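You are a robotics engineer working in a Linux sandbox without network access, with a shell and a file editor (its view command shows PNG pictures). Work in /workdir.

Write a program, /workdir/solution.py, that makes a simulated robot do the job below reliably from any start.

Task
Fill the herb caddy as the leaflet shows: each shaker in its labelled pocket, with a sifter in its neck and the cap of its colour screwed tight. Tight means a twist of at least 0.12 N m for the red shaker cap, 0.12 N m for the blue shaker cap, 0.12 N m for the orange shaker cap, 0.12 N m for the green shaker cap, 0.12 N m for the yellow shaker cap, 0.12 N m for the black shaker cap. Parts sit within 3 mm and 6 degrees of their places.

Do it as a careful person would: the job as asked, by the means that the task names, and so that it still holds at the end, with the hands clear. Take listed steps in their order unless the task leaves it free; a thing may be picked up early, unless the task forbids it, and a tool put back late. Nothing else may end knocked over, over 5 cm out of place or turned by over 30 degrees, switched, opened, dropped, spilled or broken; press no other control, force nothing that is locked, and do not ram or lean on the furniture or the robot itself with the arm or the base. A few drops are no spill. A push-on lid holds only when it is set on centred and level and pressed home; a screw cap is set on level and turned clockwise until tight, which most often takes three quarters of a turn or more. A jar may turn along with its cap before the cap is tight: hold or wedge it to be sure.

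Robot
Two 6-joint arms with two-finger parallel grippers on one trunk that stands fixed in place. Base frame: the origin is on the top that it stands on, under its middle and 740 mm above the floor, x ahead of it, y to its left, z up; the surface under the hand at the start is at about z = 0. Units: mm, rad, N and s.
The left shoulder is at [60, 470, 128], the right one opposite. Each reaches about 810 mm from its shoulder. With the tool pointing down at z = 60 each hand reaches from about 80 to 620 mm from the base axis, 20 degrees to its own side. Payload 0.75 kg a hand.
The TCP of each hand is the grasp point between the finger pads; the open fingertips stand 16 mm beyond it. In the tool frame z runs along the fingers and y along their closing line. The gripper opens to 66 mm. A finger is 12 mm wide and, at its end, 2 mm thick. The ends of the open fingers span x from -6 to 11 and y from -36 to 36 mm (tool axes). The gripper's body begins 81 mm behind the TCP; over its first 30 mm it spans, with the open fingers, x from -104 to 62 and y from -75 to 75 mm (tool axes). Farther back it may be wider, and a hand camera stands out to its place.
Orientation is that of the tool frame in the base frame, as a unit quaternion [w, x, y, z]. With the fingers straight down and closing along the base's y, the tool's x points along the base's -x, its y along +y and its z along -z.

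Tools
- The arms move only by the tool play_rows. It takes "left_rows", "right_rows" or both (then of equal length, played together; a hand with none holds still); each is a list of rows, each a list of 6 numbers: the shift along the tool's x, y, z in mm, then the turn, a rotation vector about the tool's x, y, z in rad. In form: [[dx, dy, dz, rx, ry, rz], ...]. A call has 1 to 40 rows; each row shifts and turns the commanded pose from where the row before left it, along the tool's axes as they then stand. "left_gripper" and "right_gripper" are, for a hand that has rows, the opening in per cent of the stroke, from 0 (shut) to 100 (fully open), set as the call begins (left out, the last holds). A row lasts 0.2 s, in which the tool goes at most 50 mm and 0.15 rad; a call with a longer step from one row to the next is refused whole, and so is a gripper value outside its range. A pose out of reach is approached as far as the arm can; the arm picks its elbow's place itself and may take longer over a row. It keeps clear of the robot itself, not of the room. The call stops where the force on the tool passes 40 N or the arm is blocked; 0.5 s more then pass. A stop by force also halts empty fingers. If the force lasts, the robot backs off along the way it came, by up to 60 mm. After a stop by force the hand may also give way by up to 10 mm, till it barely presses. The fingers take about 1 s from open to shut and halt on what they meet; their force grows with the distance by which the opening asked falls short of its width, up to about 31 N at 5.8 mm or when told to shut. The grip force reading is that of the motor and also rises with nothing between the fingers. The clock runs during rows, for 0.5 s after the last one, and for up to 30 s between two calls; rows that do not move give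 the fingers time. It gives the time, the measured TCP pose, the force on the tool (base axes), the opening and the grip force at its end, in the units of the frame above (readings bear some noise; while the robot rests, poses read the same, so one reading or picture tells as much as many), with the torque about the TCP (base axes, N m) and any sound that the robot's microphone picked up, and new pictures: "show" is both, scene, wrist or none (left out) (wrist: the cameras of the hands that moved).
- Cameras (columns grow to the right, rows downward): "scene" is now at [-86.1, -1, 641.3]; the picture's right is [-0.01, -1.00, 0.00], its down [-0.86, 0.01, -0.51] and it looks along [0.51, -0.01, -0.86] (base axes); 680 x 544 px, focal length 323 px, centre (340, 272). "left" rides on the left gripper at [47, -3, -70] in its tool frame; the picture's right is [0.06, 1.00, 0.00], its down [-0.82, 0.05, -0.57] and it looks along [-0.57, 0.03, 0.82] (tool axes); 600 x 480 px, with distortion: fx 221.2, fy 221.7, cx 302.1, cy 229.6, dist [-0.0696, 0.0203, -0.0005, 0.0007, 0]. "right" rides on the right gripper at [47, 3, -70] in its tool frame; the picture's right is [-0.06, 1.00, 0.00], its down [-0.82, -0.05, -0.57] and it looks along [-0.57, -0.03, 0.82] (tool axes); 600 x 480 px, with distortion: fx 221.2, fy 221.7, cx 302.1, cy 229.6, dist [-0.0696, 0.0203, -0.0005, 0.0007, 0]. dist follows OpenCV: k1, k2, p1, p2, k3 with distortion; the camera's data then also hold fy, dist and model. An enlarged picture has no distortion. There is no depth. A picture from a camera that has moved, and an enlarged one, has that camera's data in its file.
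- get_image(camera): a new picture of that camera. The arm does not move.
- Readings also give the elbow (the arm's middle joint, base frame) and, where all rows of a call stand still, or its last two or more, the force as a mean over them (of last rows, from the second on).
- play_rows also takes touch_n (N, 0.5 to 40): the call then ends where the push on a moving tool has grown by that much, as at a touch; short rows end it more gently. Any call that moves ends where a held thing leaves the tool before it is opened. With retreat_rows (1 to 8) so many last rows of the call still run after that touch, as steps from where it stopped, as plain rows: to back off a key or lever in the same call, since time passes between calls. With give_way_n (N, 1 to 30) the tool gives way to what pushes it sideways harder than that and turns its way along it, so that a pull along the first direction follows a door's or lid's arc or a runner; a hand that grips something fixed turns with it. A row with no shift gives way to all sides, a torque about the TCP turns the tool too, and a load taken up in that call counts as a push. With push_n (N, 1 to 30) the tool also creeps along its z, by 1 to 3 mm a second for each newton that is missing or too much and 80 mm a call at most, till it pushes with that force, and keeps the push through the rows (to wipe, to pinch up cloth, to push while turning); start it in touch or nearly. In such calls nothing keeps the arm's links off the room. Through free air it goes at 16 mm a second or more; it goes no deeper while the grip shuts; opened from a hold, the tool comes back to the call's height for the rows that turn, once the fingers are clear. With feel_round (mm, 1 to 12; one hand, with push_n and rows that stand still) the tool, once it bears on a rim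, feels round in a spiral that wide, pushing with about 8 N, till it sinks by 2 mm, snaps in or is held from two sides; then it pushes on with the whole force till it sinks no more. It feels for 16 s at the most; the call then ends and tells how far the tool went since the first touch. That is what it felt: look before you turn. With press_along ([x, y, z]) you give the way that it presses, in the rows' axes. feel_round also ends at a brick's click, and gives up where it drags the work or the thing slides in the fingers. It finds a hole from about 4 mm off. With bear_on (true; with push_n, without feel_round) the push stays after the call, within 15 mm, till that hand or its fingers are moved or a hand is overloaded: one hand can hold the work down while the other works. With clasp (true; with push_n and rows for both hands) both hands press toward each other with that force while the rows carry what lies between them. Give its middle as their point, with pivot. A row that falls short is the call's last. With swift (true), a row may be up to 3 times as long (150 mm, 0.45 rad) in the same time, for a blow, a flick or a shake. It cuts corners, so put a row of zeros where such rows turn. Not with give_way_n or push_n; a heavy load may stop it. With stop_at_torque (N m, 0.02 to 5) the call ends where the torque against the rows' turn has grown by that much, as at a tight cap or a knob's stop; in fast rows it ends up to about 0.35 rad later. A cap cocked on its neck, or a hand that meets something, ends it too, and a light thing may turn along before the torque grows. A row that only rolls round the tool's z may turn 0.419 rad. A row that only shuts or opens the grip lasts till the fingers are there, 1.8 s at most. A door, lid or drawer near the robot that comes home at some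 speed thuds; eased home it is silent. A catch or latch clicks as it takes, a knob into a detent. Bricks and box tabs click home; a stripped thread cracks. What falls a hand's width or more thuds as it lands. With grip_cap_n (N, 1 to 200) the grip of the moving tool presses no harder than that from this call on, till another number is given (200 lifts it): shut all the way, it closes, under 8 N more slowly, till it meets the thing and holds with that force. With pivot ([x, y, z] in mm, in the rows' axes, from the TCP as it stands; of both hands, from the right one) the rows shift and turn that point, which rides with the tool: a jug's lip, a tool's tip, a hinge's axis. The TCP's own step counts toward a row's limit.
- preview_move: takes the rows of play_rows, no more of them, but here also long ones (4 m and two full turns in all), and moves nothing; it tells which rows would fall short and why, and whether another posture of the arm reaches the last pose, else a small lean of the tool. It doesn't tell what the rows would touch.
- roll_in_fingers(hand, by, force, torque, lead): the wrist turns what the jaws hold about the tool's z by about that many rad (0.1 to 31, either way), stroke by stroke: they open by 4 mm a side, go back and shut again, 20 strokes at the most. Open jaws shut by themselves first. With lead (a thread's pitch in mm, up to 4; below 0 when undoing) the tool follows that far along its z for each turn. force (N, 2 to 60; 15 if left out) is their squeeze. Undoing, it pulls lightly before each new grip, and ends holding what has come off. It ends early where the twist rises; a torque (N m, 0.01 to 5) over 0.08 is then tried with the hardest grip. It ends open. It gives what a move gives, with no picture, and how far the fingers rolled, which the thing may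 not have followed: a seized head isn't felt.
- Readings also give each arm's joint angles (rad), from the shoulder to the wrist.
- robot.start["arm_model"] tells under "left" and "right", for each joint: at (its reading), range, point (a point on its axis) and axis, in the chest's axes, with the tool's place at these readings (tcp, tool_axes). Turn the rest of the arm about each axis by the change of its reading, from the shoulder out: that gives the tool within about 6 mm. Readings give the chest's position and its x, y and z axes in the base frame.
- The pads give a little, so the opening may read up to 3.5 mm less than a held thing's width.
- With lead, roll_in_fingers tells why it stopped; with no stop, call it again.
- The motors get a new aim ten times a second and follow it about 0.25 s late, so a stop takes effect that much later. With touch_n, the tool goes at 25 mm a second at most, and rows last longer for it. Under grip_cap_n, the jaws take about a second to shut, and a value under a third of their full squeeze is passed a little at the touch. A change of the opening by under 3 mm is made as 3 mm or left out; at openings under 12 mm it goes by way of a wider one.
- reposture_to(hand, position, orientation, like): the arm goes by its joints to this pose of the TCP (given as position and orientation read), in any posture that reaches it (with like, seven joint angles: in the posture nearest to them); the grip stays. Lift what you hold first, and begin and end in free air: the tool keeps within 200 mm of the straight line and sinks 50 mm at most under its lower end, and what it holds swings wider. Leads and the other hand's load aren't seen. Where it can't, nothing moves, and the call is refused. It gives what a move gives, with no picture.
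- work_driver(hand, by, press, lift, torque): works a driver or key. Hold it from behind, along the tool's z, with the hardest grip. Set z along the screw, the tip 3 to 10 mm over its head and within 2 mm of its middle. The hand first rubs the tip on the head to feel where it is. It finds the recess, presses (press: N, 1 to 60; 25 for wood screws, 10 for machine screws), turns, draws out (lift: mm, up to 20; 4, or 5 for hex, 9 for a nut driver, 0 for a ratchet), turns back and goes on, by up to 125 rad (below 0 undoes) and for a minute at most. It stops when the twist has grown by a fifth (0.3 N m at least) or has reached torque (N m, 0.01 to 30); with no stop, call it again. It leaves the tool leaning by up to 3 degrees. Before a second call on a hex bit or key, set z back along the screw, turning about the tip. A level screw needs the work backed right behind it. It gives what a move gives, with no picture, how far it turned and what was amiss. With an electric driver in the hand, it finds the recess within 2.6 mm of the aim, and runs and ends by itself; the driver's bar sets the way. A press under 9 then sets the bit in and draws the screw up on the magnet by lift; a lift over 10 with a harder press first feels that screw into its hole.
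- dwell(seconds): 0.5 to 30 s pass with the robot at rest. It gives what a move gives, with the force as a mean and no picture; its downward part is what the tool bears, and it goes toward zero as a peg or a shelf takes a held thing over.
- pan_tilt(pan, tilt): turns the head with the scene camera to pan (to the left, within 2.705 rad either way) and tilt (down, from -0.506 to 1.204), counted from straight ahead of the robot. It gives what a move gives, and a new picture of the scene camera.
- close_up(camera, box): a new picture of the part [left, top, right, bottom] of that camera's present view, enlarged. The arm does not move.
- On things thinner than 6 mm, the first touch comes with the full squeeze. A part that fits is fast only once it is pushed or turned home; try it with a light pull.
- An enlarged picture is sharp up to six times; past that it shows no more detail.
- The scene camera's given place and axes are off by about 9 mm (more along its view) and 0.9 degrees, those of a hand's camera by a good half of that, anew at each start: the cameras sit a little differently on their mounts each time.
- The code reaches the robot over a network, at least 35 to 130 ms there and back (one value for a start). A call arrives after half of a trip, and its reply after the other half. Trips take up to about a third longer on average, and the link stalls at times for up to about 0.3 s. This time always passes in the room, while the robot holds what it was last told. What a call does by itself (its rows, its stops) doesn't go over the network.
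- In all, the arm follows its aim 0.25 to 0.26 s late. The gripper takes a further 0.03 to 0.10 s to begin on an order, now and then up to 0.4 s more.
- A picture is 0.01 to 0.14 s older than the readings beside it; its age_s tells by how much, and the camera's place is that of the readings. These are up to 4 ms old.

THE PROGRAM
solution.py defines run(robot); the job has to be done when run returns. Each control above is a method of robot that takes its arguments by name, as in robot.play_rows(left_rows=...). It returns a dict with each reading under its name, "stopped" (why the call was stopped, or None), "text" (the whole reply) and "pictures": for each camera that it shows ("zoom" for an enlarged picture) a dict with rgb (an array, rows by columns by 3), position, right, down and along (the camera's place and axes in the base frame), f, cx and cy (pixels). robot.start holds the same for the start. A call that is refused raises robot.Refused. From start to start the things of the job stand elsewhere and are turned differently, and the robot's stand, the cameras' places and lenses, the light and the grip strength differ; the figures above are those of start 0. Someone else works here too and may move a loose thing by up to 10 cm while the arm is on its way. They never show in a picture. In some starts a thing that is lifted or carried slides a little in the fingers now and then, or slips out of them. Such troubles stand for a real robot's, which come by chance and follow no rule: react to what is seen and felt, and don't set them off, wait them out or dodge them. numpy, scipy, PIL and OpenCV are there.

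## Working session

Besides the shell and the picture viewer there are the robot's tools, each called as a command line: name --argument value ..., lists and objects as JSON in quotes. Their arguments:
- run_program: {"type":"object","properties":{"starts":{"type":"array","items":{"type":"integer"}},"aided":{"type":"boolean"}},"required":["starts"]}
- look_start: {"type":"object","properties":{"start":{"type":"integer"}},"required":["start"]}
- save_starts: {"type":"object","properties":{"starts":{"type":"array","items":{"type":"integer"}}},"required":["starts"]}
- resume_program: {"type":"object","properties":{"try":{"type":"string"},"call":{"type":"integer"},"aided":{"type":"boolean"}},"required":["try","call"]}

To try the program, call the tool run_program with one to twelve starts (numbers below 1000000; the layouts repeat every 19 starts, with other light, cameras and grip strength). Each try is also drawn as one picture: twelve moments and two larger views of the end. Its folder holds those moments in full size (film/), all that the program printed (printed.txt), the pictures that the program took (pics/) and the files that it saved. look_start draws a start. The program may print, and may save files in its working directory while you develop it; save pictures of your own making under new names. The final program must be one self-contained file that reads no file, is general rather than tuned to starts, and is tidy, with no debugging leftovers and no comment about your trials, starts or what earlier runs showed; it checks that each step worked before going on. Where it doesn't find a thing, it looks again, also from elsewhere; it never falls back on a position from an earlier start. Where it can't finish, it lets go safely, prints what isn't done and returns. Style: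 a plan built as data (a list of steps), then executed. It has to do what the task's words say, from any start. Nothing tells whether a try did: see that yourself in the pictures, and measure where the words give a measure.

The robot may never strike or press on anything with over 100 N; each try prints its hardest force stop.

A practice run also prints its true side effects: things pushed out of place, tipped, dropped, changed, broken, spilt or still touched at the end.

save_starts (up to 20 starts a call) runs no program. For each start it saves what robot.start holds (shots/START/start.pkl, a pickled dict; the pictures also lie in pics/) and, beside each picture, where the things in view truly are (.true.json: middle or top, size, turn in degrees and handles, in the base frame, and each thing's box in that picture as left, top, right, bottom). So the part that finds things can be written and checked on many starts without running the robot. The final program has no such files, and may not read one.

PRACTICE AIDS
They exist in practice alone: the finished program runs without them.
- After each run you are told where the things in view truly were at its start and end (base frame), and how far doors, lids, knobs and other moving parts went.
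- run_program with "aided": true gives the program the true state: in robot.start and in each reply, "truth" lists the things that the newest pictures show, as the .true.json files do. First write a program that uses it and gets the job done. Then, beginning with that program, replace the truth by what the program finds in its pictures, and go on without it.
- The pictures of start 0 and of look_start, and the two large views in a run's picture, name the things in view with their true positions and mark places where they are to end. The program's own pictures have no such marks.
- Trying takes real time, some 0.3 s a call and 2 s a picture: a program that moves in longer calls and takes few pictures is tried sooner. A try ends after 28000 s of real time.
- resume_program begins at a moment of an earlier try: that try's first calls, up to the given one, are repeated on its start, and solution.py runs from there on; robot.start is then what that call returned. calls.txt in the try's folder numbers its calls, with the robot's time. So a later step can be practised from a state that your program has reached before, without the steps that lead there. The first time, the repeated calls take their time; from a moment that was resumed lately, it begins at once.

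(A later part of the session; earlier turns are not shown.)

```bash
cd /workdir && cat src/p4_bench.py; cat dev/head.py; cat dev/full.py; cat dev/chk.py
```

```text
# ------------------------------------------------------------------ what stands where

Thing = namedtuple("Thing", "kind colour pose")
Post = namedtuple("Post", "place radius top")

ZONES = [((60, -250), (560, 250)), ((60, 90), (560, 530)), ((60, -530), (560, -90))]
PARKING, SAFE_HEIGHT, TRAY_RIM = np.array([300.0, 400.0, 220.0]), 132.0, 16.0
# The room that is kept beside a carried thing, and under it, since it may slide in the fingers.
SIDE_ROOM, ROOM_BELOW = 12.0, 18.0
MAST, MAST_RADIUS = (0, 0), 35.0
# The views that calibrate an arm: distance, roll, lean outward and sideways.
CALIBRATION_VIEWS = [(190, 0, (0, 0)), (230, -0.9, (0, 0.25)), (200, -1.8, (0, 0)), (240, -2.6, (0.2, -0.2)),
                     (180, -0.3, (-0.2, -0.25)), (240, 0.8, (0.35, 0)), (190, 1.6, (0, 0.15)), (230, 2.6, (0, 0))]
# Where the left hand looks for what the head does not find; the right one does so on its own side.
LOOKOUTS = [(200, 90), (400, 90), (450, 280), (250, 280), (400, 460)]
SEARCH_ROLLS = (0.0, 2.0, -2.0)
# How far a pose may be from what is expected: a shift and a turn.
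UNCALIBRATED = (30, 30, 15, 0.1, 0.1, 0.2)
FROM_AFAR = (8, 8, 2.5, 0.006, 0.006, 0.2)
STANDING = (8, 8, 2.5, 0.004, 0.004, 0.2)
LYING = (8, 8, 3.0, 0.05, 0.05, 0.2)
NEAR_BY = (3, 3, 0.7, 0.002, 0.002, 0.02)
IN_POCKET = (0.8, 0.8, 0.4, 0.004, 0.004, 0.04)
FALLEN = (8, 8, 8, 0.25, 0.25, 0.25)
FALLEN_AFAR = (4, 4, 4, 0.1, 0.1, 0.1)


def bodies_of(things):
    return [carried(thing.pose, body_of(thing.kind)) for thing in things]


def place_of(thing):
    return middle_of(thing.kind, thing.pose)


def doubt_of(thing):
    """How far a loose thing may be from where it was last seen."""
    if slant_of(thing.pose) > LEANING:
        return FALLEN
    return STANDING if slant_of(thing.pose) < 0.04 else LYING


def pitch_of(seat):
    """How far a held thing's top is turned from the wrist towards the hand's camera."""
    return float(np.arctan2(seat[0, 2], -seat[2, 2]))


def askew(held):
    return abs(pitch_of(held.pose)) > 0.15


def fingers_on(arm, kind):
    """Whether the shut fingers stand as far apart as such a thing is wide."""
    return abs(arm.opening + 1.5 - KINDS[kind].width) < 4


def on_table(T):
    return standing(at_height(T[:3, 3], 0), yaw_of(T))


def sits(thing, place):
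    """Whether a thing, as it is seen, stands level at this place and not above it."""
    return (apart(thing.pose[:3, 3], place[:3, 3]) < (6 if thing.kind == "cap" else 4.5)
            and thing.pose[2, 3] < place[2, 3] + 3.5 and slant_of(thing.pose) < 0.14)


class Bench:
    """The arms, and what is known of the things on the table."""

    def __init__(self, robot):
        self.robot = robot
        self.arms = [Arm(robot, side) for side in ("right", "left")]
        self.levelling = None
        self.overview = None
        self.caddy = None
        self.caddy_home = None
        self.loose = []
        self.seated = {}
        self.hints = []
        self.mistaken = []
        self.bumps = []
        self.balked = []
        self.calibration_views = deque(CALIBRATION_VIEWS)
        self.search_rolls = deque(SEARCH_ROLLS)

    def nearer_arm(self, place):
        return min(self.arms, key=lambda arm: arm.chain.radius(place))

    # -- looking from the head

    def park(self, arm):
        place = PARKING * arm.mirror
        if np.linalg.norm(arm.tool[:3, 3] - place) > 25:
            arm.travel(pointing_down(place, bearing(place - arm.chain.shoulder)), 180)

    def use(self, arm):
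        """Gets the other arm out of this one's way."""
        for other in self.arms:
            if other is not arm:
                self.park(other)
        return arm

    def scene(self, zone=None):
        """A picture of the scene camera, or a close-up of a zone of the table."""
        if zone is None:
            picture = self.robot.get_image(camera="scene")["pictures"]["scene"]
        else:
            box = self.overview.box_round(at_height(grid(*zip(*zone)), 20))
            picture = self.robot.close_up(camera="scene", box=box)["pictures"]["zoom"]
        gains = balance_of(picture["rgb"])
        levelling = np.eye(4) if self.levelling is None else self.levelling
        return View(picture, levelling @ camera_pose(picture), np.ones(3) if gains is None else gains)

    def survey(self):
        """Finds the caddy and all loose things anew, with both arms out of the way."""
        for arm in sorted(self.arms, key=lambda arm: abs(arm.tool[1, 3])):
            self.park(arm)
        self.overview = self.scene()
        views = [self.scene(ZONES[0])]
        if not self.seated:
            self.sight_caddy(views[0])
        views += [self.scene(zone) for zone in ZONES[1:]]
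        self.loose, self.hints = [], self.loose
        self.gather([(view, *zone, 2.0) for view, zone in zip(views, ZONES)], FROM_AFAR, FALLEN_AFAR)

    def missing(self):
        """The parts that are neither known on the table, nor in a hand, nor in their places."""
        held = [arm.held for arm in self.arms if arm.held]
        known = [thing[:2] for thing in self.loose + self.things_in_caddy() + held]
        parts = [(kind, colour) for kind in ("shaker", "cap") for colour in POCKETS if (kind, colour) not in known]
        return parts + [("sifter", None)] * (sum(kind == "sifter" for kind, _ in known) < len(POCKETS))

    def gather(self, sights, upright, fallen):
        """Notes the missing parts that plainly stand in some views, each given with two corners and a floor.

        What else is like a missing part, in the rest of the views, is kept as a hint.
        """
        def fits(finder, part, doubt, known):
            found = []
            for view, low, high, floor in sights:
                hidden = [body for body in bodies_of(known) if floor < 50 or body[:, 2].max() > floor + 15]
                found += finder(view.without(hidden), *part, low, high, doubt, floor)
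            return sorted(found, key=backing, reverse=True)

        standing_fits = {part: fits(find, part, upright, self.things_in_caddy()) for part in self.missing()}
        for part, found in standing_fits.items():
            for fit in found:
                if fit.seen > 0.7 and self.is_new(Thing(*part, fit.pose)):
                    self.note(Thing(*part, fit.pose))
        for part in self.missing():
            found = standing_fits[part] + fits(find_fallen, part, fallen, self.things_in_caddy() + self.loose)
            hints = []
            for fit in sorted(found, key=likelihood, reverse=True):
                if len(hints) < 3 and self.is_new(Thing(*part, fit.pose), self.mistaken + hints):
                    hints.append(Thing(*part, fit.pose))
            self.hints += sorted(hints, key=lambda hint: slant_of(hint.pose) > LEANING)

    def is_new(self, thing, tried=()):
        """Whether a thing is a missing part, at a place where one can lie and none is known or has been tried."""
        taken = self.loose + [other for other in self.things_in_caddy() if other.kind == thing.kind]
        taken += [other for other in tried if other[:2] == thing[:2]]
        return (thing[:2] in self.missing() and self.can_lie(thing)
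                and all(np.linalg.norm(place_of(thing) - place_of(other)) > 22 for other in taken))

    def can_lie(self, thing):
        """Whether a thing at this pose would rest on the table or the caddy, clear of the robot."""
        place, bottom = place_of(thing), bottom_of(thing.kind, thing.pose)
        lowest = POCKET_FLOOR if self.caddy_gap(place) < 0 else 0
        highest = POCKET_FLOOR + SCREWED_DOWN + CAP_TOP if self.caddy_gap(place) < 10 else TRAY_RIM
        return (lowest - 6 < bottom < highest + 6
                and all(apart(place, post.place) > post.radius for post in self.own_posts()))

    def note(self, thing):
        """Keeps a found part: as seated if it has fallen into its place, or else as loose."""
        kind = thing.kind
        below = {"sifter": "shaker", "cap": "sifter"}.get(kind)
        for colour in POCKETS if kind == "sifter" else [thing.colour]:
            if (below is None or (below, colour) in self.seated) and sits(thing, self.seat_for(kind, colour)):
                self.seat(kind, colour, yaw_of(thing.pose))
                return
        self.loose.append(thing)

    def seat(self, kind, colour, yaw):
        self.seated[kind, colour] = inverse(self.caddy) @ standing(self.seat_for(kind, colour)[:3, 3], yaw)

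    def forget(self, thing):
        self.loose = [other for other in self.loose if other is not thing]

    def sight_caddy(self, view):
        """Finds the empty caddy; the first time, its level top sets the scene camera straight."""
        first = self.levelling is None
        fits = find(view, "caddy", None, *ZONES[0], (30, 30, 12, 0.02, 0.02, 0.2) if first else STANDING, 0.0)
        if not fits:
            raise Trouble("the caddy is not to be seen")
        seen = fits[0].pose
        if first:
            eye = view.camera[:3, 3]
            rotation = turn(yaw_of(seen) * UP) @ seen[:3, :3].T
            levelling = pose(rotation, eye - rotation @ eye)
            self.levelling = shifted(levelling, -(levelling @ seen)[2, 3] * UP)
            seen = self.levelling @ seen
            self.caddy_home = seen[:3, 3]
            for each in (view, self.overview):
                each.camera = self.levelling @ each.camera
        self.caddy = on_table(seen)

    # -- looking from the hand

    def calibrate(self, side):
        """Learns the errors of an arm's readings from the caddy's labels, seen from several sides."""
        arm = self.use(next(arm for arm in self.arms if arm.side == side))
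        chain, sightings, missed = arm.chain, [], 0
        for view in list(self.calibration_views):
            arm.travel(chain.looking_at(self.caddy[:3, 3] + CADDY_TOP * UP, *view), SAFE_HEIGHT)
            view, errors = arm.look(), chain.errors
            fit = find_near(view, "caddy", None, self.caddy, 50, UNCALIBRATED)
            sighting = fit and (arm.joints, inverse(view.camera) @ fit.pose, fit.firmness)
            if fit and chain.fit_errors([*sightings, sighting], self.caddy) < 6:
                sightings.append(sighting)
            else:
                chain.errors, missed = errors, missed + 1
            if missed > 2:
                chain.errors = np.zeros_like(errors)
                self.calibration_views.rotate(-2)
                raise Trouble(f"the {arm.side} hand does not see the caddy where it was")

    def towards(self, arm, view, place, things=None):
        """The view, masked where a held thing, or a thing nearer than this place, is in the way."""
        eye = view.camera[:3, 3]
        if things is None:
            things = [thing for thing in self.loose + self.things_in_caddy()
                      if 25 < apart(place_of(thing), place) and apart(place_of(thing), eye) < apart(place, eye)]
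        held = [arm.held._replace(pose=arm.tool @ arm.held.pose)] if arm.held else []
        return view.without(bodies_of(things + held))

    def examine(self, arm, thing):
        """A thing as the hand's camera finds it near its known place, however it lies, or None; and the view."""
        kind, colour, T = thing
        place = place_of(thing)
        view = self.towards(arm, arm.look(place + 55 * heading(np.arange(8) * np.pi / 4)), place)
        stood, floor = slant_of(T) < 0.04, bottom_of(kind, T) if self.caddy_gap(place) < 0 else 2.0
        fit = find_tipped(view, kind, colour, T if stood else standing(at_height(place, floor)), 20, STANDING)
        stands = fit and slant_of(fit.pose) < 0.04 and fit.seen >= CLEARLY_SEEN[kind]
        if kind == "cap" or not (stood and stands):
            guess = None if stood else T
            others = find_fallen(view, kind, colour, place[:2] - 30, place[:2] + 30, FALLEN, floor, guess)
            others = [other for other in others if self.can_lie(thing._replace(pose=other.pose))
                      and (kind != "sifter" or other.seen >= 0.8) and (not stands or slant_of(other.pose) > 1)]
            if others and (fit is None or backing(others[0]) > 1.1 * backing(fit)):
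                fit = others[0]
        if fit and kind == "cap" and tilt_of(fit.pose) < LEANING:
            fit = fit._replace(pose=right_way_up(view, fit.pose))
        return fit and thing._replace(pose=fit.pose), view

    def sight(self, arm, thing, within, doubt):
        """A thing as a close-up of the hand's camera shows it within some mm of its known pose, or None."""
        view = arm.look(carried(thing.pose, (1 + within / 20) * body_of(thing.kind) * [1, 1, 0.8]))
        fit = find_tipped(self.towards(arm, view, place_of(thing)), *thing, within, doubt)
        return fit and thing._replace(pose=fit.pose)

    def fit_caddy(self, arm, view, guess, doubt):
        """The caddy's pose as the hand sees it between the things in it, or None."""
        view = self.towards(arm, view, guess[:3, 3], self.loose + self.things_in_caddy(guess))
        fit = fit_outline(view, "caddy", None, guess, doubt, (6, 4, 3, 2, 1.2, 0.8))
        return fit.pose if fit.seen >= LEAST_SEEN["caddy"] and fit.count >= 30 else None

    def check_caddy(self, arm):
        """Corrects the caddy's pose to what this hand sees; if it has gone, seeks it from higher up."""
        seen = self.fit_caddy(arm, arm.look(), on_table(self.caddy), NEAR_BY)
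        if seen is None:
            self.seek_caddy(arm)
            raise Trouble("the caddy was not where it had been")
        self.caddy = seen

    def seek_caddy(self, arm):
        place = self.caddy[:3, 3]
        for roll in (0, 1.5, -1.5):
            arm.travel(arm.chain.looking_at(place, 310, roll), 180)
            view = arm.look()
            for rough in spot_caddy(view, None, place[:2] - 120, place[:2] + 120, 0.0):
                seen = self.fit_caddy(arm, view, rough, STANDING)
                if seen is not None:
                    self.caddy = seen
                    return

    def check_held(self, arm, doubted=False):
        """Measures how the held thing sits in the fingers; False if it is felt there but not made out."""
        kind, colour, seat = arm.held
        view = arm.look(carried(arm.tool @ seat, 1.25 * body_of(kind)))
        fit = find_held(view, kind, colour, arm.tool @ seat, arm.tool, 1.1 if doubted or askew(arm.held) else 1.4)
        if fit is not None:
            arm.held = Thing(kind, colour, inverse(arm.tool) @ fit.pose)
        return fit is not None

    # -- room

    def things_in_caddy(self, caddy=None):
        caddy = self.caddy if caddy is None else caddy
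        return [Thing(kind, colour, caddy @ seat) for (kind, colour), seat in self.seated.items()]

    def pocket(self, colour):
        return self.caddy @ standing((*POCKETS[colour], POCKET_FLOOR))

    def seat_for(self, kind, colour):
        if kind == "shaker":
            return self.pocket(colour)
        return standing(carried(self.caddy @ self.seated["shaker", colour], NECK * UP))

    def caddy_gap(self, points):
        """How far points are from the caddy, seen from above; below zero within it."""
        beyond = np.abs(carried(inverse(self.caddy), points)[..., :2]) - CADDY_HALF
        return np.linalg.norm(np.maximum(beyond, 0), axis=-1) + np.minimum(beyond.max(-1), 0)

    def own_posts(self):
        """Upright cylinders round the robot's mast and the feet of its arms."""
        feet = [Post(arm.chain.shoulder, *size) for arm in self.arms for size in ((80, 180), (112, 22))]
        return [Post(MAST, MAST_RADIUS, 700), Post(MAST, 50, 20), *feet]

    def posts(self):
        """Upright cylinders round all that stands on the table."""
        posts = self.own_posts() + self.bumps
        things = self.loose + self.things_in_caddy()
        for thing, body in zip(things, bodies_of(things)):
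            posts.append(Post(place_of(thing), apart(body, place_of(thing)).max(), body[:, 2].max()))
        return posts

    def clearance(self, points, but):
        """The least gap between these points and all things except the ones at one place."""
        gaps = [np.maximum(self.caddy_gap(points), points[:, 2] - CADDY_TOP)]
        gaps += [np.maximum(apart(points, post.place) - post.radius, points[:, 2] - post.top)
                 for post in self.posts() if but is None or apart(post.place, but) > 15]
        return float(np.min(gaps))

    def headroom(self, arm, places):
        """How high the TCP has to be at each place for the hand and its load to pass over all there."""
        rings = [(np.hypot(*arm.load[:, :2].T).max(), arm.load[:, 2].max())]
        rings += [(np.hypot(x, y), z) for x, y, z in hand(arm.opening) if y >= 0]
        anywhere = max([TRAY_RIM] + [KINDS[kind].top + 4 for kind, _ in self.missing()])
        tops = [(self.caddy_gap(places), CADDY_TOP), (np.zeros(len(places)), anywhere)]
        tops += [(apart(places, post.place) - post.radius, post.top) for post in self.posts()]
        return ROOM_BELOW + np.max([np.where(gap < radius + SIDE_ROOM, top + depth, 0)
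                                    for gap, top in tops for radius, depth in rings], 0)

    def bare(self, points):
        """Whether the last survey showed bare table at each of these points."""
        return self.overview.share("table", points) > 0.4

    def open_table(self, points):
        """How far each point is from the nearest spot that is not bare table, such as a tray's rim."""
        corner, cell = np.array([-120, -600]), 4
        spots = at_height(grid(np.arange(corner[0], 600, cell), np.arange(corner[1], 600, cell)), 0)
        bare = cv2.medianBlur((self.bare(spots) & self.bare(spots + TRAY_RIM * UP)).astype(np.uint8), 3)
        gaps = cell * cv2.distanceTransform(np.pad(bare, 1), cv2.DIST_L2, 5)[1:-1, 1:-1]
        i, j = np.moveaxis(np.clip(np.round((points[..., :2] - corner) / cell), 0, np.array(bare.shape) - 1), -1, 0)
        return gaps[i.astype(int), j.astype(int)]
# ---- dev only
import sys, pickle, time as _time
np.set_printoptions(precision=1, suppress=True, linewidth=200)
class Rec:
    def __init__(s, robot):
        s._r=robot; s.start=robot.start; s.Refused=robot.Refused; s.n=0; s.truth=robot.start.get('truth'); s.t=0; s.log=open('moves.txt','w',buffering=1); s.jl=open('joints.pkl','wb')
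    def __getattr__(s,name):
        f=getattr(s._r,name)
        def g(**k):
            if s.n>1800: raise SystemExit('call cap')
            r=f(**k); s.n+=1
            if name in('get_image','close_up') and k['camera']!='scene' and s.n<40:
                print('keys',[a for a in r if 'joint' in a],file=s.log)
            if r.get('truth'):
                s.truth=r['truth']
            s.t=r.get('time',s.t)
            side=k.get('hand') or ('left' if 'left_rows' in k else 'right' if 'right_rows' in k else None)
            if side and name!='preview_move':
                rows=k.get(side+'_rows',[]); o={a:b for a,b in k.items() if not a.endswith('_rows') and a not in('hand','position','orientation','like')}
                snd=[(a,b) for a,b in r.items() if 'sound' in a or 'heard' in a]
                print(s.n,s.t,name[:4],side,len(rows),o,r[side+'_position'],'q7',r[side+'_joint angles'][6],'F',r[side+'_wrist_force'],'Mz',r[side+'_moment'][2],'op',r[side+'_opening'],r[side+'_grasp_force'],r['stopped'] or '',snd or '',file=s.log)
                if 'feel_round' in k: print('    FEEL',s.n,[l for l in r['text'].split('\n') if 'touch' in l or 'felt' in l][:1])
                if r['stopped'] and 'stop_at_torque' not in k or snd: print('    !!',s.n,r['stopped'],snd)
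            return r
        return g
def tr(robot,name): return [t for t in (robot.truth or []) if name in t['name']]
def deg(a): return np.round(np.degrees(a),2)
def ps(T): return '%s y%.1f t%.1f'%(T[:3,3],np.degrees(yaw_of(T)),np.degrees(tilt_of(T)))
def err(a,T): return np.round(way_between(T,a.tool)*[1,1,1,57.3,57.3,57.3],1)
def dump_state(b,name,step=None):
    robot=ROBOT
    d={k:v for k,v in b.__dict__.items() if k not in('robot','arms','loose','overview')}; d['mistaken']=[tuple(t) for t in d['mistaken']]; d['hints']=[tuple(t) for t in d['hints']]; d['bumps']=[tuple(t) for t in d['bumps']]
    d=dict(own=d,step=step,call=robot.n+robot.base,start={k:v for k,v in robot.start0.items() if k!='truth'},loose=[tuple(t) for t in b.loose],overview=b.overview and {**b.overview.__dict__,'maps':{},'image':b.overview.image.astype('f2')},
           arms=[dict(errors=a.chain.errors,aim=a.aim,lag=a.lag,lost=a.lost,held=a.held and tuple(a.held),gains=a.gains,joints=a.joints,opening=a.opening) for a in b.arms])
    pickle.dump(d,open(name+'.pkl','wb'))
def load_state(robot,path):
    d=pickle.load(open(path,'rb')); robot.start=robot.start0=d['start']; b=Job(robot); robot.base=d.get('call',0)
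    b.__dict__.update(d.get('own') or {k:d[k] for k in('levelling','caddy','seated')}); b.loose=[Thing(*t) for t in d['loose']]; b.mistaken=[Thing(*t) for t in b.mistaken]; b.hints=[Thing(*t) for t in b.hints]; b.bumps=[Post(*t) for t in b.bumps]
    b.overview=View.__new__(View); b.overview.__dict__.update(d['overview']); b.overview.image=b.overview.image.astype('f4')
    for a,x in zip(b.arms,d['arms']):
        a.chain.errors=x.pop('errors'); h=x.pop('held'); a.__dict__.update(x); a.held=h and Thing(*h)
    return b,d.get('step')
def _save_fit(view,kind,colour,guess,within,doubt,f):
    pickle.dump(dict(kind=kind,colour=colour,guess=guess,within=within,doubt=doubt,fit=f and tuple(f),view={**view.__dict__,'maps':{},'image':view.image.clip(0,255).astype('u1'),'clear':view.clear.astype('u1')}),open('fit_%04d_%s.pkl'%(ROBOT.n,kind),'wb'))
def _wrap():
    global find_near,find_tipped,find_held,find_fallen
    inner4=find_fallen
    def find_fallen(view,kind,colour,low,high,doubt,foot=2.0,guess=None):
        F=inner4(view,kind,colour,low,high,doubt,foot,guess)
        if high[0]-low[0]<70 and (kind!='cap' or F and slant_of(F[0].pose)>1 and F[0].seen>.7): print('        fallen',[(str(middle_of(kind,f.pose)),'%.0f s%.2f n%d'%(np.degrees(slant_of(f.pose)),f.seen,f.count)) for f in F[:2]])
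        return F
    inner3=find_held
    def find_held(view,kind,colour,guess,tool,trust):
        f=inner3(view,kind,colour,guess,tool,trust)
        print('      see',kind,colour,'w8','NONE' if f is None else '%s s%.2f n%d'%(way_between(guess,f.pose)*[1,1,1,57.3,57.3,57.3],f.seen,f.count),'#%d'%ROBOT.n)
        if f is None or f.seen<.62 or np.linalg.norm(way_between(guess,f.pose)[:3])>3: _save_fit(view,kind,colour,guess,8,None,f)
        return f
    inner=find_near; inner2=find_tipped; last=[None]
    def find_tipped(view,kind,colour,guess,within,doubt):
        f=inner2(view,kind,colour,guess,within,doubt)
        if f is not last[0]: print('        tipped','%s s%.2f n%d'%(way_between(guess,f.pose)*[1,1,1,57.3,57.3,57.3],f.seen,f.count))
        return f
    def find_near(view,kind,colour,guess,within,doubt):
        f=last[0]=inner(view,kind,colour,guess,within,doubt)
        if kind!='caddy' or f is None:
            print('      see',kind,colour,'w%d'%within,'NONE' if f is None else '%s s%.2f n%d'%(way_between(guess,f.pose)*[1,1,1,57.3,57.3,57.3],f.seen,f.count),'#%d'%ROBOT.n)
            if f is None or f.seen<.62 or np.linalg.norm(way_between(guess,f.pose)[:3])>(3 if within<10 else 12): _save_fit(view,kind,colour,guess,within,doubt,f)
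        return f
    def trace_(cls,name,after=None,when=None):
        fn=getattr(cls,name)
        def w(self,*a,**k):
            if when and not when(self): return fn(self,*a,**k)
            n=ROBOT.n; old=copy.copy(self.__dict__); r=fn(self,*a,**k)
            print('   ',name,after(self,old,r,*a) if after else '','#%d-%d'%(n,ROBOT.n)); return r
        setattr(cls,name,w)
    trace_(Bench,'check_caddy',lambda s,o,r,a:way_between(o['caddy'],s.caddy)[[0,1,2,5]]*[1,1,1,57.3])
    trace_(Bench,'seek_caddy',lambda s,o,r,a:ps(s.caddy))
    trace_(Bench,'check_held',lambda s,o,r,a,*k:ps(a.held.pose)+' p%.0f'%np.degrees(pitch_of(a.held.pose)))
    trace_(Hands,'search',lambda s,o,r:s.missing(),lambda s:s.missing())
    trace_(Bench,'gather',lambda s,o,r,*a:(s.missing(),[(t.kind,t.colour,str(place_of(t)),round(np.degrees(slant_of(t.pose)))) for t in s.hints if s.is_new(t,s.mistaken)]))
    trace_(Bench,'survey',lambda s,o,r:(s.missing(),[(t.kind,t.colour,str(place_of(t)),round(np.degrees(slant_of(t.pose)))) for t in s.loose if slant_of(t.pose)>.04]))
    trace_(Bench,'examine',lambda s,o,r,a,t:r[0] and (str(place_of(r[0])),'slant %.0f'%np.degrees(slant_of(r[0].pose))))
    trace_(Hands,'turning_place',lambda s,o,r,a:r)
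    trace_(Hands,'touch_down',lambda s,o,r,a,t:(str(place_of(r)),'slant %.0f'%np.degrees(slant_of(r.pose)),'pitch %.0f'%np.degrees(pitch_of(a.held.pose)),str(err(a,t))))
    trace_(Hands,'pick',lambda s,o,r,a,t:(a.side,t.kind,t.colour,ps(t.pose),a.opening))
    trace_(Hands,'set_down',lambda s,o,r,*a:ps(r.pose))
    trace_(Job,'best_slide',lambda s,o,r,p:(r,s.reach_to(np.array([s.pocket(c)[:3,3] for c in POCKETS])).max(),s.reach_to(np.array([s.pocket(c)[:3,3]+r for c in POCKETS])).max()))
    trace_(Job,'lower',lambda s,o,r,a,p,y:(r,str(way_between(p,a.tool@a.held.pose)[:5]*[1,1,1,57,57]),'r%.0f'%a.chain.radius(p[:3,3])))
    trace_(Arm,'dip',lambda s,o,r,d:('%.1f'%d,str((s.tool-s.chain.true_pose(o['joints']))[:3,3]),s.reply[s.side+'_wrist_force']))
    trace_(Job,'twist',lambda s,o,r,a,c:('TIGHT' if c in s.tight else 'loose','%.2f'%a.wrist))
    trace_(Job,'confirm',lambda s,o,r,a,k,c:ps(inverse(s.pocket(c))@r))
_wrap()
def _wrap2():
    inner=Arm.rows
    def rows(self,rows,opening=None,**o):
        before=self.joints.copy(); r=inner(self,rows,opening,**o); s=self.side
        pickle.dump(dict(n=ROBOT.n,side=s,aim=self.aim.copy(),before=before,joints=self.joints.copy(),lag=self.lag.copy(),lost=self.lost,held=self.held and self.held.kind,rows=len(rows),o=o,stopped=r['stopped'],
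            F=r[s+'_wrist_force'],M=r[s+'_moment'],J=self.chain.forward(self.joints)[1],T=self.chain.forward(self.joints)[0],raw=np.array(r[s+'_joint angles'])[JOINTS],read=read_pose(r,s),Traw=self.chain.forward(np.array(r[s+'_joint angles'])[JOINTS])[0],elbow=r[s+'_elbow']),ROBOT.jl); ROBOT.jl.flush()
        return r
    Arm.rows=rows
_wrap2()
def begin(robot):
    global ROBOT
    ROBOT=Rec(robot); ROBOT.start0=ROBOT.start; ROBOT.base=0; sys.stdout=open('out.txt','w',buffering=1); return ROBOT
def go(job,first=0,last=99):
    t0=_time.time()
    for i,step in list(enumerate(PLAN))[first:last]:
        print('STEP',i,step.words,'call',ROBOT.n+ROBOT.base,'t',ROBOT.t,'real %.0f'%(_time.time()-t0))
        if i: dump_state(job,'state_%02d'%i,i)
        if not carry_out(job,step):
            print('FAILED',step.words); carry_out(job,PLAN[-1]); return
        if i==0: print('  caddy',ps(job.caddy),'loose',len(job.loose))
    dump_state(job,'state_end',i+1); print('DONE call',ROBOT.n+ROBOT.base,'t',ROBOT.t,'real %.0f'%(_time.time()-t0))
def run(robot):
    robot=begin(robot); go(Job(robot))
import sys,numpy as np
P=[(-76,-34),(-76,48),(76,-34),(0,48),(0,-34),(76,48)]  # garlic oregano salt chilli pepper seasoning
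R=[]
for l in sys.stdin:
    v=[float(x) for x in l.replace(',',' ').split()]
    if not v: continue
    n,c,J=int(v[0]),v[1:4],np.array(v[4:]).reshape(6,3); a=np.radians(c[2]); M=np.array([[np.cos(a),-np.sin(a)],[np.sin(a),np.cos(a)]])
    d=(J[:,:2]-c[:2])@M-P; y=(J[:,2]-c[2]+45)%90-45; R.append(d)
    print(n,'off',np.hypot(*d.T).round(1),'turn',y)
R=np.array(R); print(R.mean(0).round(1),R.std(0).round(1))
```

```bash
cd /workdir && sed -n 86,104p runs/062_start310/out.txt; echo ...; sed -n 214,241p runs/062_start310/out.txt; echo ...; sed -n 403,430p runs/062_start310/out.txt; echo; awk '$1>=880 && $1<=916' runs/062_start310/moves.txt | cut -c1-220
```

```text
STEP 7 stand the blue shaker in its pocket call 227 t 330.0 real 338
      see shaker blue w20 [-0.1  0.8  0.2 -0.   0.2 -0.3] s0.92 n103 #232
    examine ('[435.7 172.2  40.4]', 'slant 0') #231-232
      see shaker blue w8 [-0.2  0.1 -0.5 -0.1  0.2 -0.1] s0.96 n107 #234
      see shaker blue w8 [ 0.6 -0.   0.3  0.  -0.6  0.2] s0.88 n70 #239
    check_held [ 3.   0.1 58.7] y179.8 t0.4 p-0 #238-239
    lift shaker blue True [ 2.5  0.  59. ] y-180.0 t0.2
    pick ('left', 'shaker', 'blue', '[435.7 171.4   3.2] y11.9 t0.0', 41.4) #227-239
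    check_caddy [-0.3  0.1 -0.2 -0.1] #242-243
      see shaker blue w8 [-0.5 -0.4  0.1 -0.4  0.6  0.4] s0.91 n74 #244
    check_held [ 2.9  0.5 58.9] y179.6 t0.6 p-0 #243-244
    dip ('8.5', '[-0.4 -0.  -4.5]', [-0.8, 2.8, 0.3]) #249-250
    dip ('5.9', '[-0.1 -0.2 -2.3]', [1.9, -3.2, 1.7]) #250-251
    dip ('6.1', '[ 0.1 -0.  -2. ]', [-0.9, 3.5, -0.2]) #251-252
    dip ('7.4', '[ 0.1 -0.1 -4.9]', [-3.9, 10.3, -2.3]) #253-254
    lower (True, '[-0.5 -0.6 -0.5  0.3 -0. ]', 'r538') #244-254
      see shaker blue w10 [ 0.3 -0.8 -0.7 -0.   0.   0.1] s0.73 n82 #259
    confirm [-0.3  0.8 -0.7] y90.2 t0.0 #257-259
STEP 8 stand the black shaker in its pocket call 259 t 380.4 real 389
...
STEP 13 put a sifter in the blue shaker call 456 t 636.5 real 638
      see sifter None w20 [-2.4  0.6  1.6 -0.   0.  -0. ] s0.99 n97 #461
    examine ('[289.1 163.2   9.9]', 'slant 0') #460-461
      see sifter None w8 [ 0.2 -0.4 -0.4 -0.  -0.  -0.2] s0.99 n99 #463
      see sifter None w8 [ 0.2 -0.6  0.1 -0.4  0.3  0.3] s0.97 n90 #469
    check_held [ 3.3 -0.1 23.2] y-90.4 t0.6 p0 #468-469
    lift sifter None True [ 3.9 -0.  23.2] y-90.1 t0.0
    pick ('left', 'sifter', None, '[291.4 162.6   1.3] y33.6 t0.1', 33.8) #456-469
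    check_caddy [-0.4 -0.1  0.2 -0. ] #472-473
      see shaker blue w2 [ 0.3  0.3  0.  -0.   0.   0.6] s0.52 n51 #474
      see sifter None w8 [-0.8  0.1 -0.4  0.5  0.   0.2] s1.00 n93 #475
    check_held [ 3.1 -0.1 23.6] y-90.3 t0.5 p0 #474-475
    dip ('8.6', '[-0.   1.7 -6.4]', [-1.3, 3.6, 0.6]) #479-480
    dip ('4.2', '[ 0.1 -0.5 -0.1]', [-0.4, 1.9, 1.1]) #480-481
    dip ('6.6', '[-0.4 -0.  -0.8]', [-2.5, 3.3, 2.8]) #481-482
    lower (False, '[ 0.3  1.4  3.4 -0.6  0.3]', 'r539') #475-482
    check_caddy [-0.2 -0.1 -0.  -0. ] #485-486
      see shaker blue w2 NONE #487
      see sifter None w8 [ 0.2  0.   0.4  0.1 -0.3  0.5] s1.00 n93 #488
    check_held [ 3.4 -0.1 23.2] y-90.8 t0.6 p-0 #487-488
    dip ('8.7', '[ 0.2 -1.1 -8.5]', [-3.1, 11.0, -1.7]) #494-495
    dip ('6.4', '[ 0.3  0.4 -2.5]', [-4.5, 12.1, 1.1]) #495-496
      see sifter None w8 [ 0.2  0.   0.1 -0.2 -0.4 -0.6] s1.00 n93 #497
    check_held [ 3.6 -0.1 23.1] y-90.3 t0.7 p-1 #496-497
    lower (True, '[ 0.6 -0.8 -0.   0.5  0.1]', 'r539') #488-497
      see sifter blue w10 [ 0.3 -0.2  0.1 -0.1  0.  -0.6] s1.00 n100 #502
    confirm [-0.9  0.7 68.1] y90.9 t0.1 #500-502
STEP 14 put a sifter in the black shaker call 502 t 689.8 real 696
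...
STEP 19 screw the blue cap tight call 853 t 1237.0 real 1463
      see cap blue w20 [-1.8  1.7  1.7  0.   0.1 -4.7] s0.99 n94 #858
    examine ('[357.2 240.4  15.4]', 'slant 0') #857-858
      see cap blue w8 [-0.4 -0.5 -1.1  0.1 -0.1 -3.2] s0.96 n97 #861
      see cap blue w8 [ 0.9 -0.2 -0.1 -0.8 -0.7 -0.3] s0.96 n72 #867
    check_held [-0.5 -0.2 20.6] y3.7 t1.5 p1 #866-867
    lift cap blue True [ 0.4 -0.  20.5] y3.4 t0.4
    pick ('left', 'cap', 'blue', '[359.  238.7   2.5] y0.8 t0.0', 42.2) #853-867
    check_caddy [ 0.2 -0.2  0.  -0. ] #870-871
      see shaker blue w2 NONE #872
      see cap blue w8 [-0.8  0.1 -0.   0.1  0.7  1.3] s0.89 n68 #873
    check_held [-0.5 -0.1 20.6] y2.1 t1.1 p1 #872-873
    dip ('9.2', '[-0.8  1.2 -8. ]', [-4.8, 11.9, -2.7]) #877-878
    dip ('3.3', '[-0.2  0.2 -4.3]', [1.7, -3.8, 3.7]) #878-879
    dip ('10.0', '[ 0.2 -0.2 -4.8]', [-0.2, 1.9, 4.0]) #879-880
      see cap blue w8 [ 0.1 -0.2 -0.1 -0.2 -0.9 -1. ] s0.96 n73 #881
    check_held [-0.3 -0.2 20.7] y3.1 t1.3 p1 #880-881
    lower (True, '[-0.2  1.1  1.   0.8 -0.5]', 'r539') #874-881
    twist ('loose', '2.86') #881-886
      see cap blue w10 [-0.1  0.6  1.3  0.1  0.1 -1.5] s0.93 n95 #888
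    confirm [-0.5 -0.1 65.7] y-91.4 t0.2 #886-888
      see cap blue w8 [-0.2 -0.   0.1  0.1  0.   1.3] s0.91 n92 #891
    twist ('TIGHT', '1.09') #893-913
      see cap blue w10 [-0.2  0.9  0.1 -0.1 -0.  -2.8] s0.95 n95 #915
    confirm [-0.4 -0.4 63.1] y-92.7 t0.1 #913-915
STEP 20 screw the black cap tight call 915 t 1339.2 real 1640
      see cap black w20 [-1.4  0.7  2.3  0.   0.1  9.2] s1.00 n91 #920
    examine ('[ 380.2 -384.    16.9]', 'slant 0') #919-920

880 1284.0 play left 3 {} [255.2, -37.2, 101.5] q7 2.779 F [-0.2, 1.9, 4.0] Mz 0.01 op 42.0 32.4  
882 1292.9 play left 39 {'stop_at_torque': 0.1} [255.6, -37.0, 98.6] q7 -1.011 F [-1.2, 1.8, 5.1] Mz 0.02 op 42.0 31.8  
883 1297.5 play left 20 {'stop_at_torque': 0.1} [255.4, -37.6, 96.7] q7 -2.859 F [0.1, -1.3, 8.0] Mz 0.06 op 41.8 31.6  
884 1298.5 play left 2 {} [255.5, -37.6, 96.8] q7 -2.859 F [0.1, -1.0, 0.4] Mz 0.01 op 41.8 31.0  
885 1299.8 play left 1 {'left_gripper': 100.0} [255.8, -37.5, 96.9] q7 -2.859 F [0.1, -0.8, 0.3] Mz 0.01 op 65.7 0.0  
886 1301.0 play left 3 {} [255.8, -37.0, 125.9] q7 -2.857 F [-2.6, 7.1, -2.5] Mz -0.03 op 65.7 0.1  
889 1305.6 play left 18 {} [256.9, -38.2, 129.0] q7 2.801 F [0.4, -1.3, 1.4] Mz -0.04 op 65.7 0.1  
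890 1306.6 play left 2 {'left_gripper': 84.84848484848484} [253.9, -37.4, 119.2] q7 2.812 F [6.8, -16.2, 1.5] Mz -0.02 op 55.6 0.1  
892 1308.2 play left 4 {} [255.6, -38.6, 99.1] q7 2.81 F [-0.8, -0.4, 2.4] Mz 0.01 op 55.6 0.0  
893 1310.2 play left 1 {'left_gripper': 0.0} [255.5, -38.6, 97.1] q7 2.808 F [2.6, -8.2, 9.0] Mz 0.07 op 41.6 33.2  
894 1318.8 play left 39 {'stop_at_torque': 0.1} [254.5, -36.8, 94.8] q7 -0.915 F [1.9, -7.1, 2.7] Mz -0.03 op 41.6 32.9 stopped in row 38 (left hand): the torque grew by the amount asked; the commanded pose is now the me
895 1319.8 play left 2 {} [254.6, -36.7, 94.8] q7 -0.925 F [-1.0, 5.1, -1.9] Mz 0.04 op 41.6 33.3  
896 1320.8 play left 2 {} [254.6, -36.7, 94.9] q7 -0.932 F [-2.8, 6.6, -3.6] Mz 0.15 op 41.6 32.8  
897 1321.9 play left 2 {} [254.7, -36.6, 94.9] q7 -0.956 F [-1.8, 4.7, -3.5] Mz 0.2 op 41.6 32.7  
898 1322.9 play left 2 {} [254.9, -36.6, 94.9] q7 -0.977 F [-0.3, 2.5, -1.3] Mz 0.18 op 41.6 32.7  
899 1324.1 play left 2 {} [254.9, -36.5, 94.9] q7 -1.026 F [1.0, -1.8, 0.8] Mz 0.06 op 41.6 33.2  
900 1325.1 play left 2 {} [255.0, -36.5, 94.8] q7 -1.049 F [-0.2, -1.7, 1.5] Mz 0.02 op 41.6 32.6  
901 1326.1 play left 2 {} [255.1, -36.7, 94.3] q7 -1.077 F [-1.8, 4.5, -3.3] Mz 0.01 op 41.6 32.8  
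902 1327.2 play left 2 {} [255.1, -36.7, 94.4] q7 -1.096 F [-3.2, 8.4, -4.1] Mz 0.05 op 41.6 32.4  
903 1328.2 play left 2 {} [255.1, -36.7, 94.4] q7 -1.122 F [-1.5, 9.3, -3.3] Mz 0.05 op 41.6 33.0  
904 1329.2 play left 2 {} [255.2, -36.7, 94.4] q7 -1.152 F [-2.9, 8.6, -3.7] Mz 0.07 op 41.6 32.8  
905 1330.2 play left 2 {} [255.2, -36.7, 94.2] q7 -1.171 F [2.4, -5.9, 4.4] Mz 0.05 op 41.6 32.5  
906 1331.2 play left 2 {} [255.2, -36.7, 94.3] q7 -1.197 F [-3.8, 10.1, -4.1] Mz 0.08 op 41.6 33.0  
907 1332.2 play left 2 {} [255.3, -36.7, 94.3] q7 -1.203 F [1.0, -5.5, 1.5] Mz 0.29 op 41.6 32.2  
908 1333.3 play left 2 {} [255.3, -36.8, 94.3] q7 -1.206 F [-0.5, 1.0, -0.4] Mz 0.35 op 41.6 32.5  
909 1334.3 play left 2 {} [255.4, -36.8, 94.3] q7 -1.215 F [-4.2, 10.6, -6.0] Mz 0.56 op 41.6 32.8  
910 1335.9 play left 5 {} [255.3, -36.8, 94.4] q7 -1.098 F [-4.0, 9.6, -3.6] Mz -0.05 op 41.6 32.7  
911 1337.1 play left 1 {'left_gripper': 100.0} [255.6, -37.7, 95.2] q7 -1.091 F [2.2, -5.5, 1.8] Mz -0.01 op 65.5 0.0  
912 1338.0 repo left 0 {} [255.3, -36.7, 96.0] q7 -1.091 F [-2.6, 5.5, -2.6] Mz 0.01 op 65.5 0.0  
913 1339.2 play left 3 {} [256.1, -37.9, 131.5] q7 -1.094 F [0.0, -2.0, -3.9] Mz 0.0 op 65.5 0.1  
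916 1340.5 repo left 0 {} [255.8, -37.3, 132.3] q7 -1.094 F [-1.7, 4.3, -2.6] Mz -0.01 op 65.5 0.1  
```

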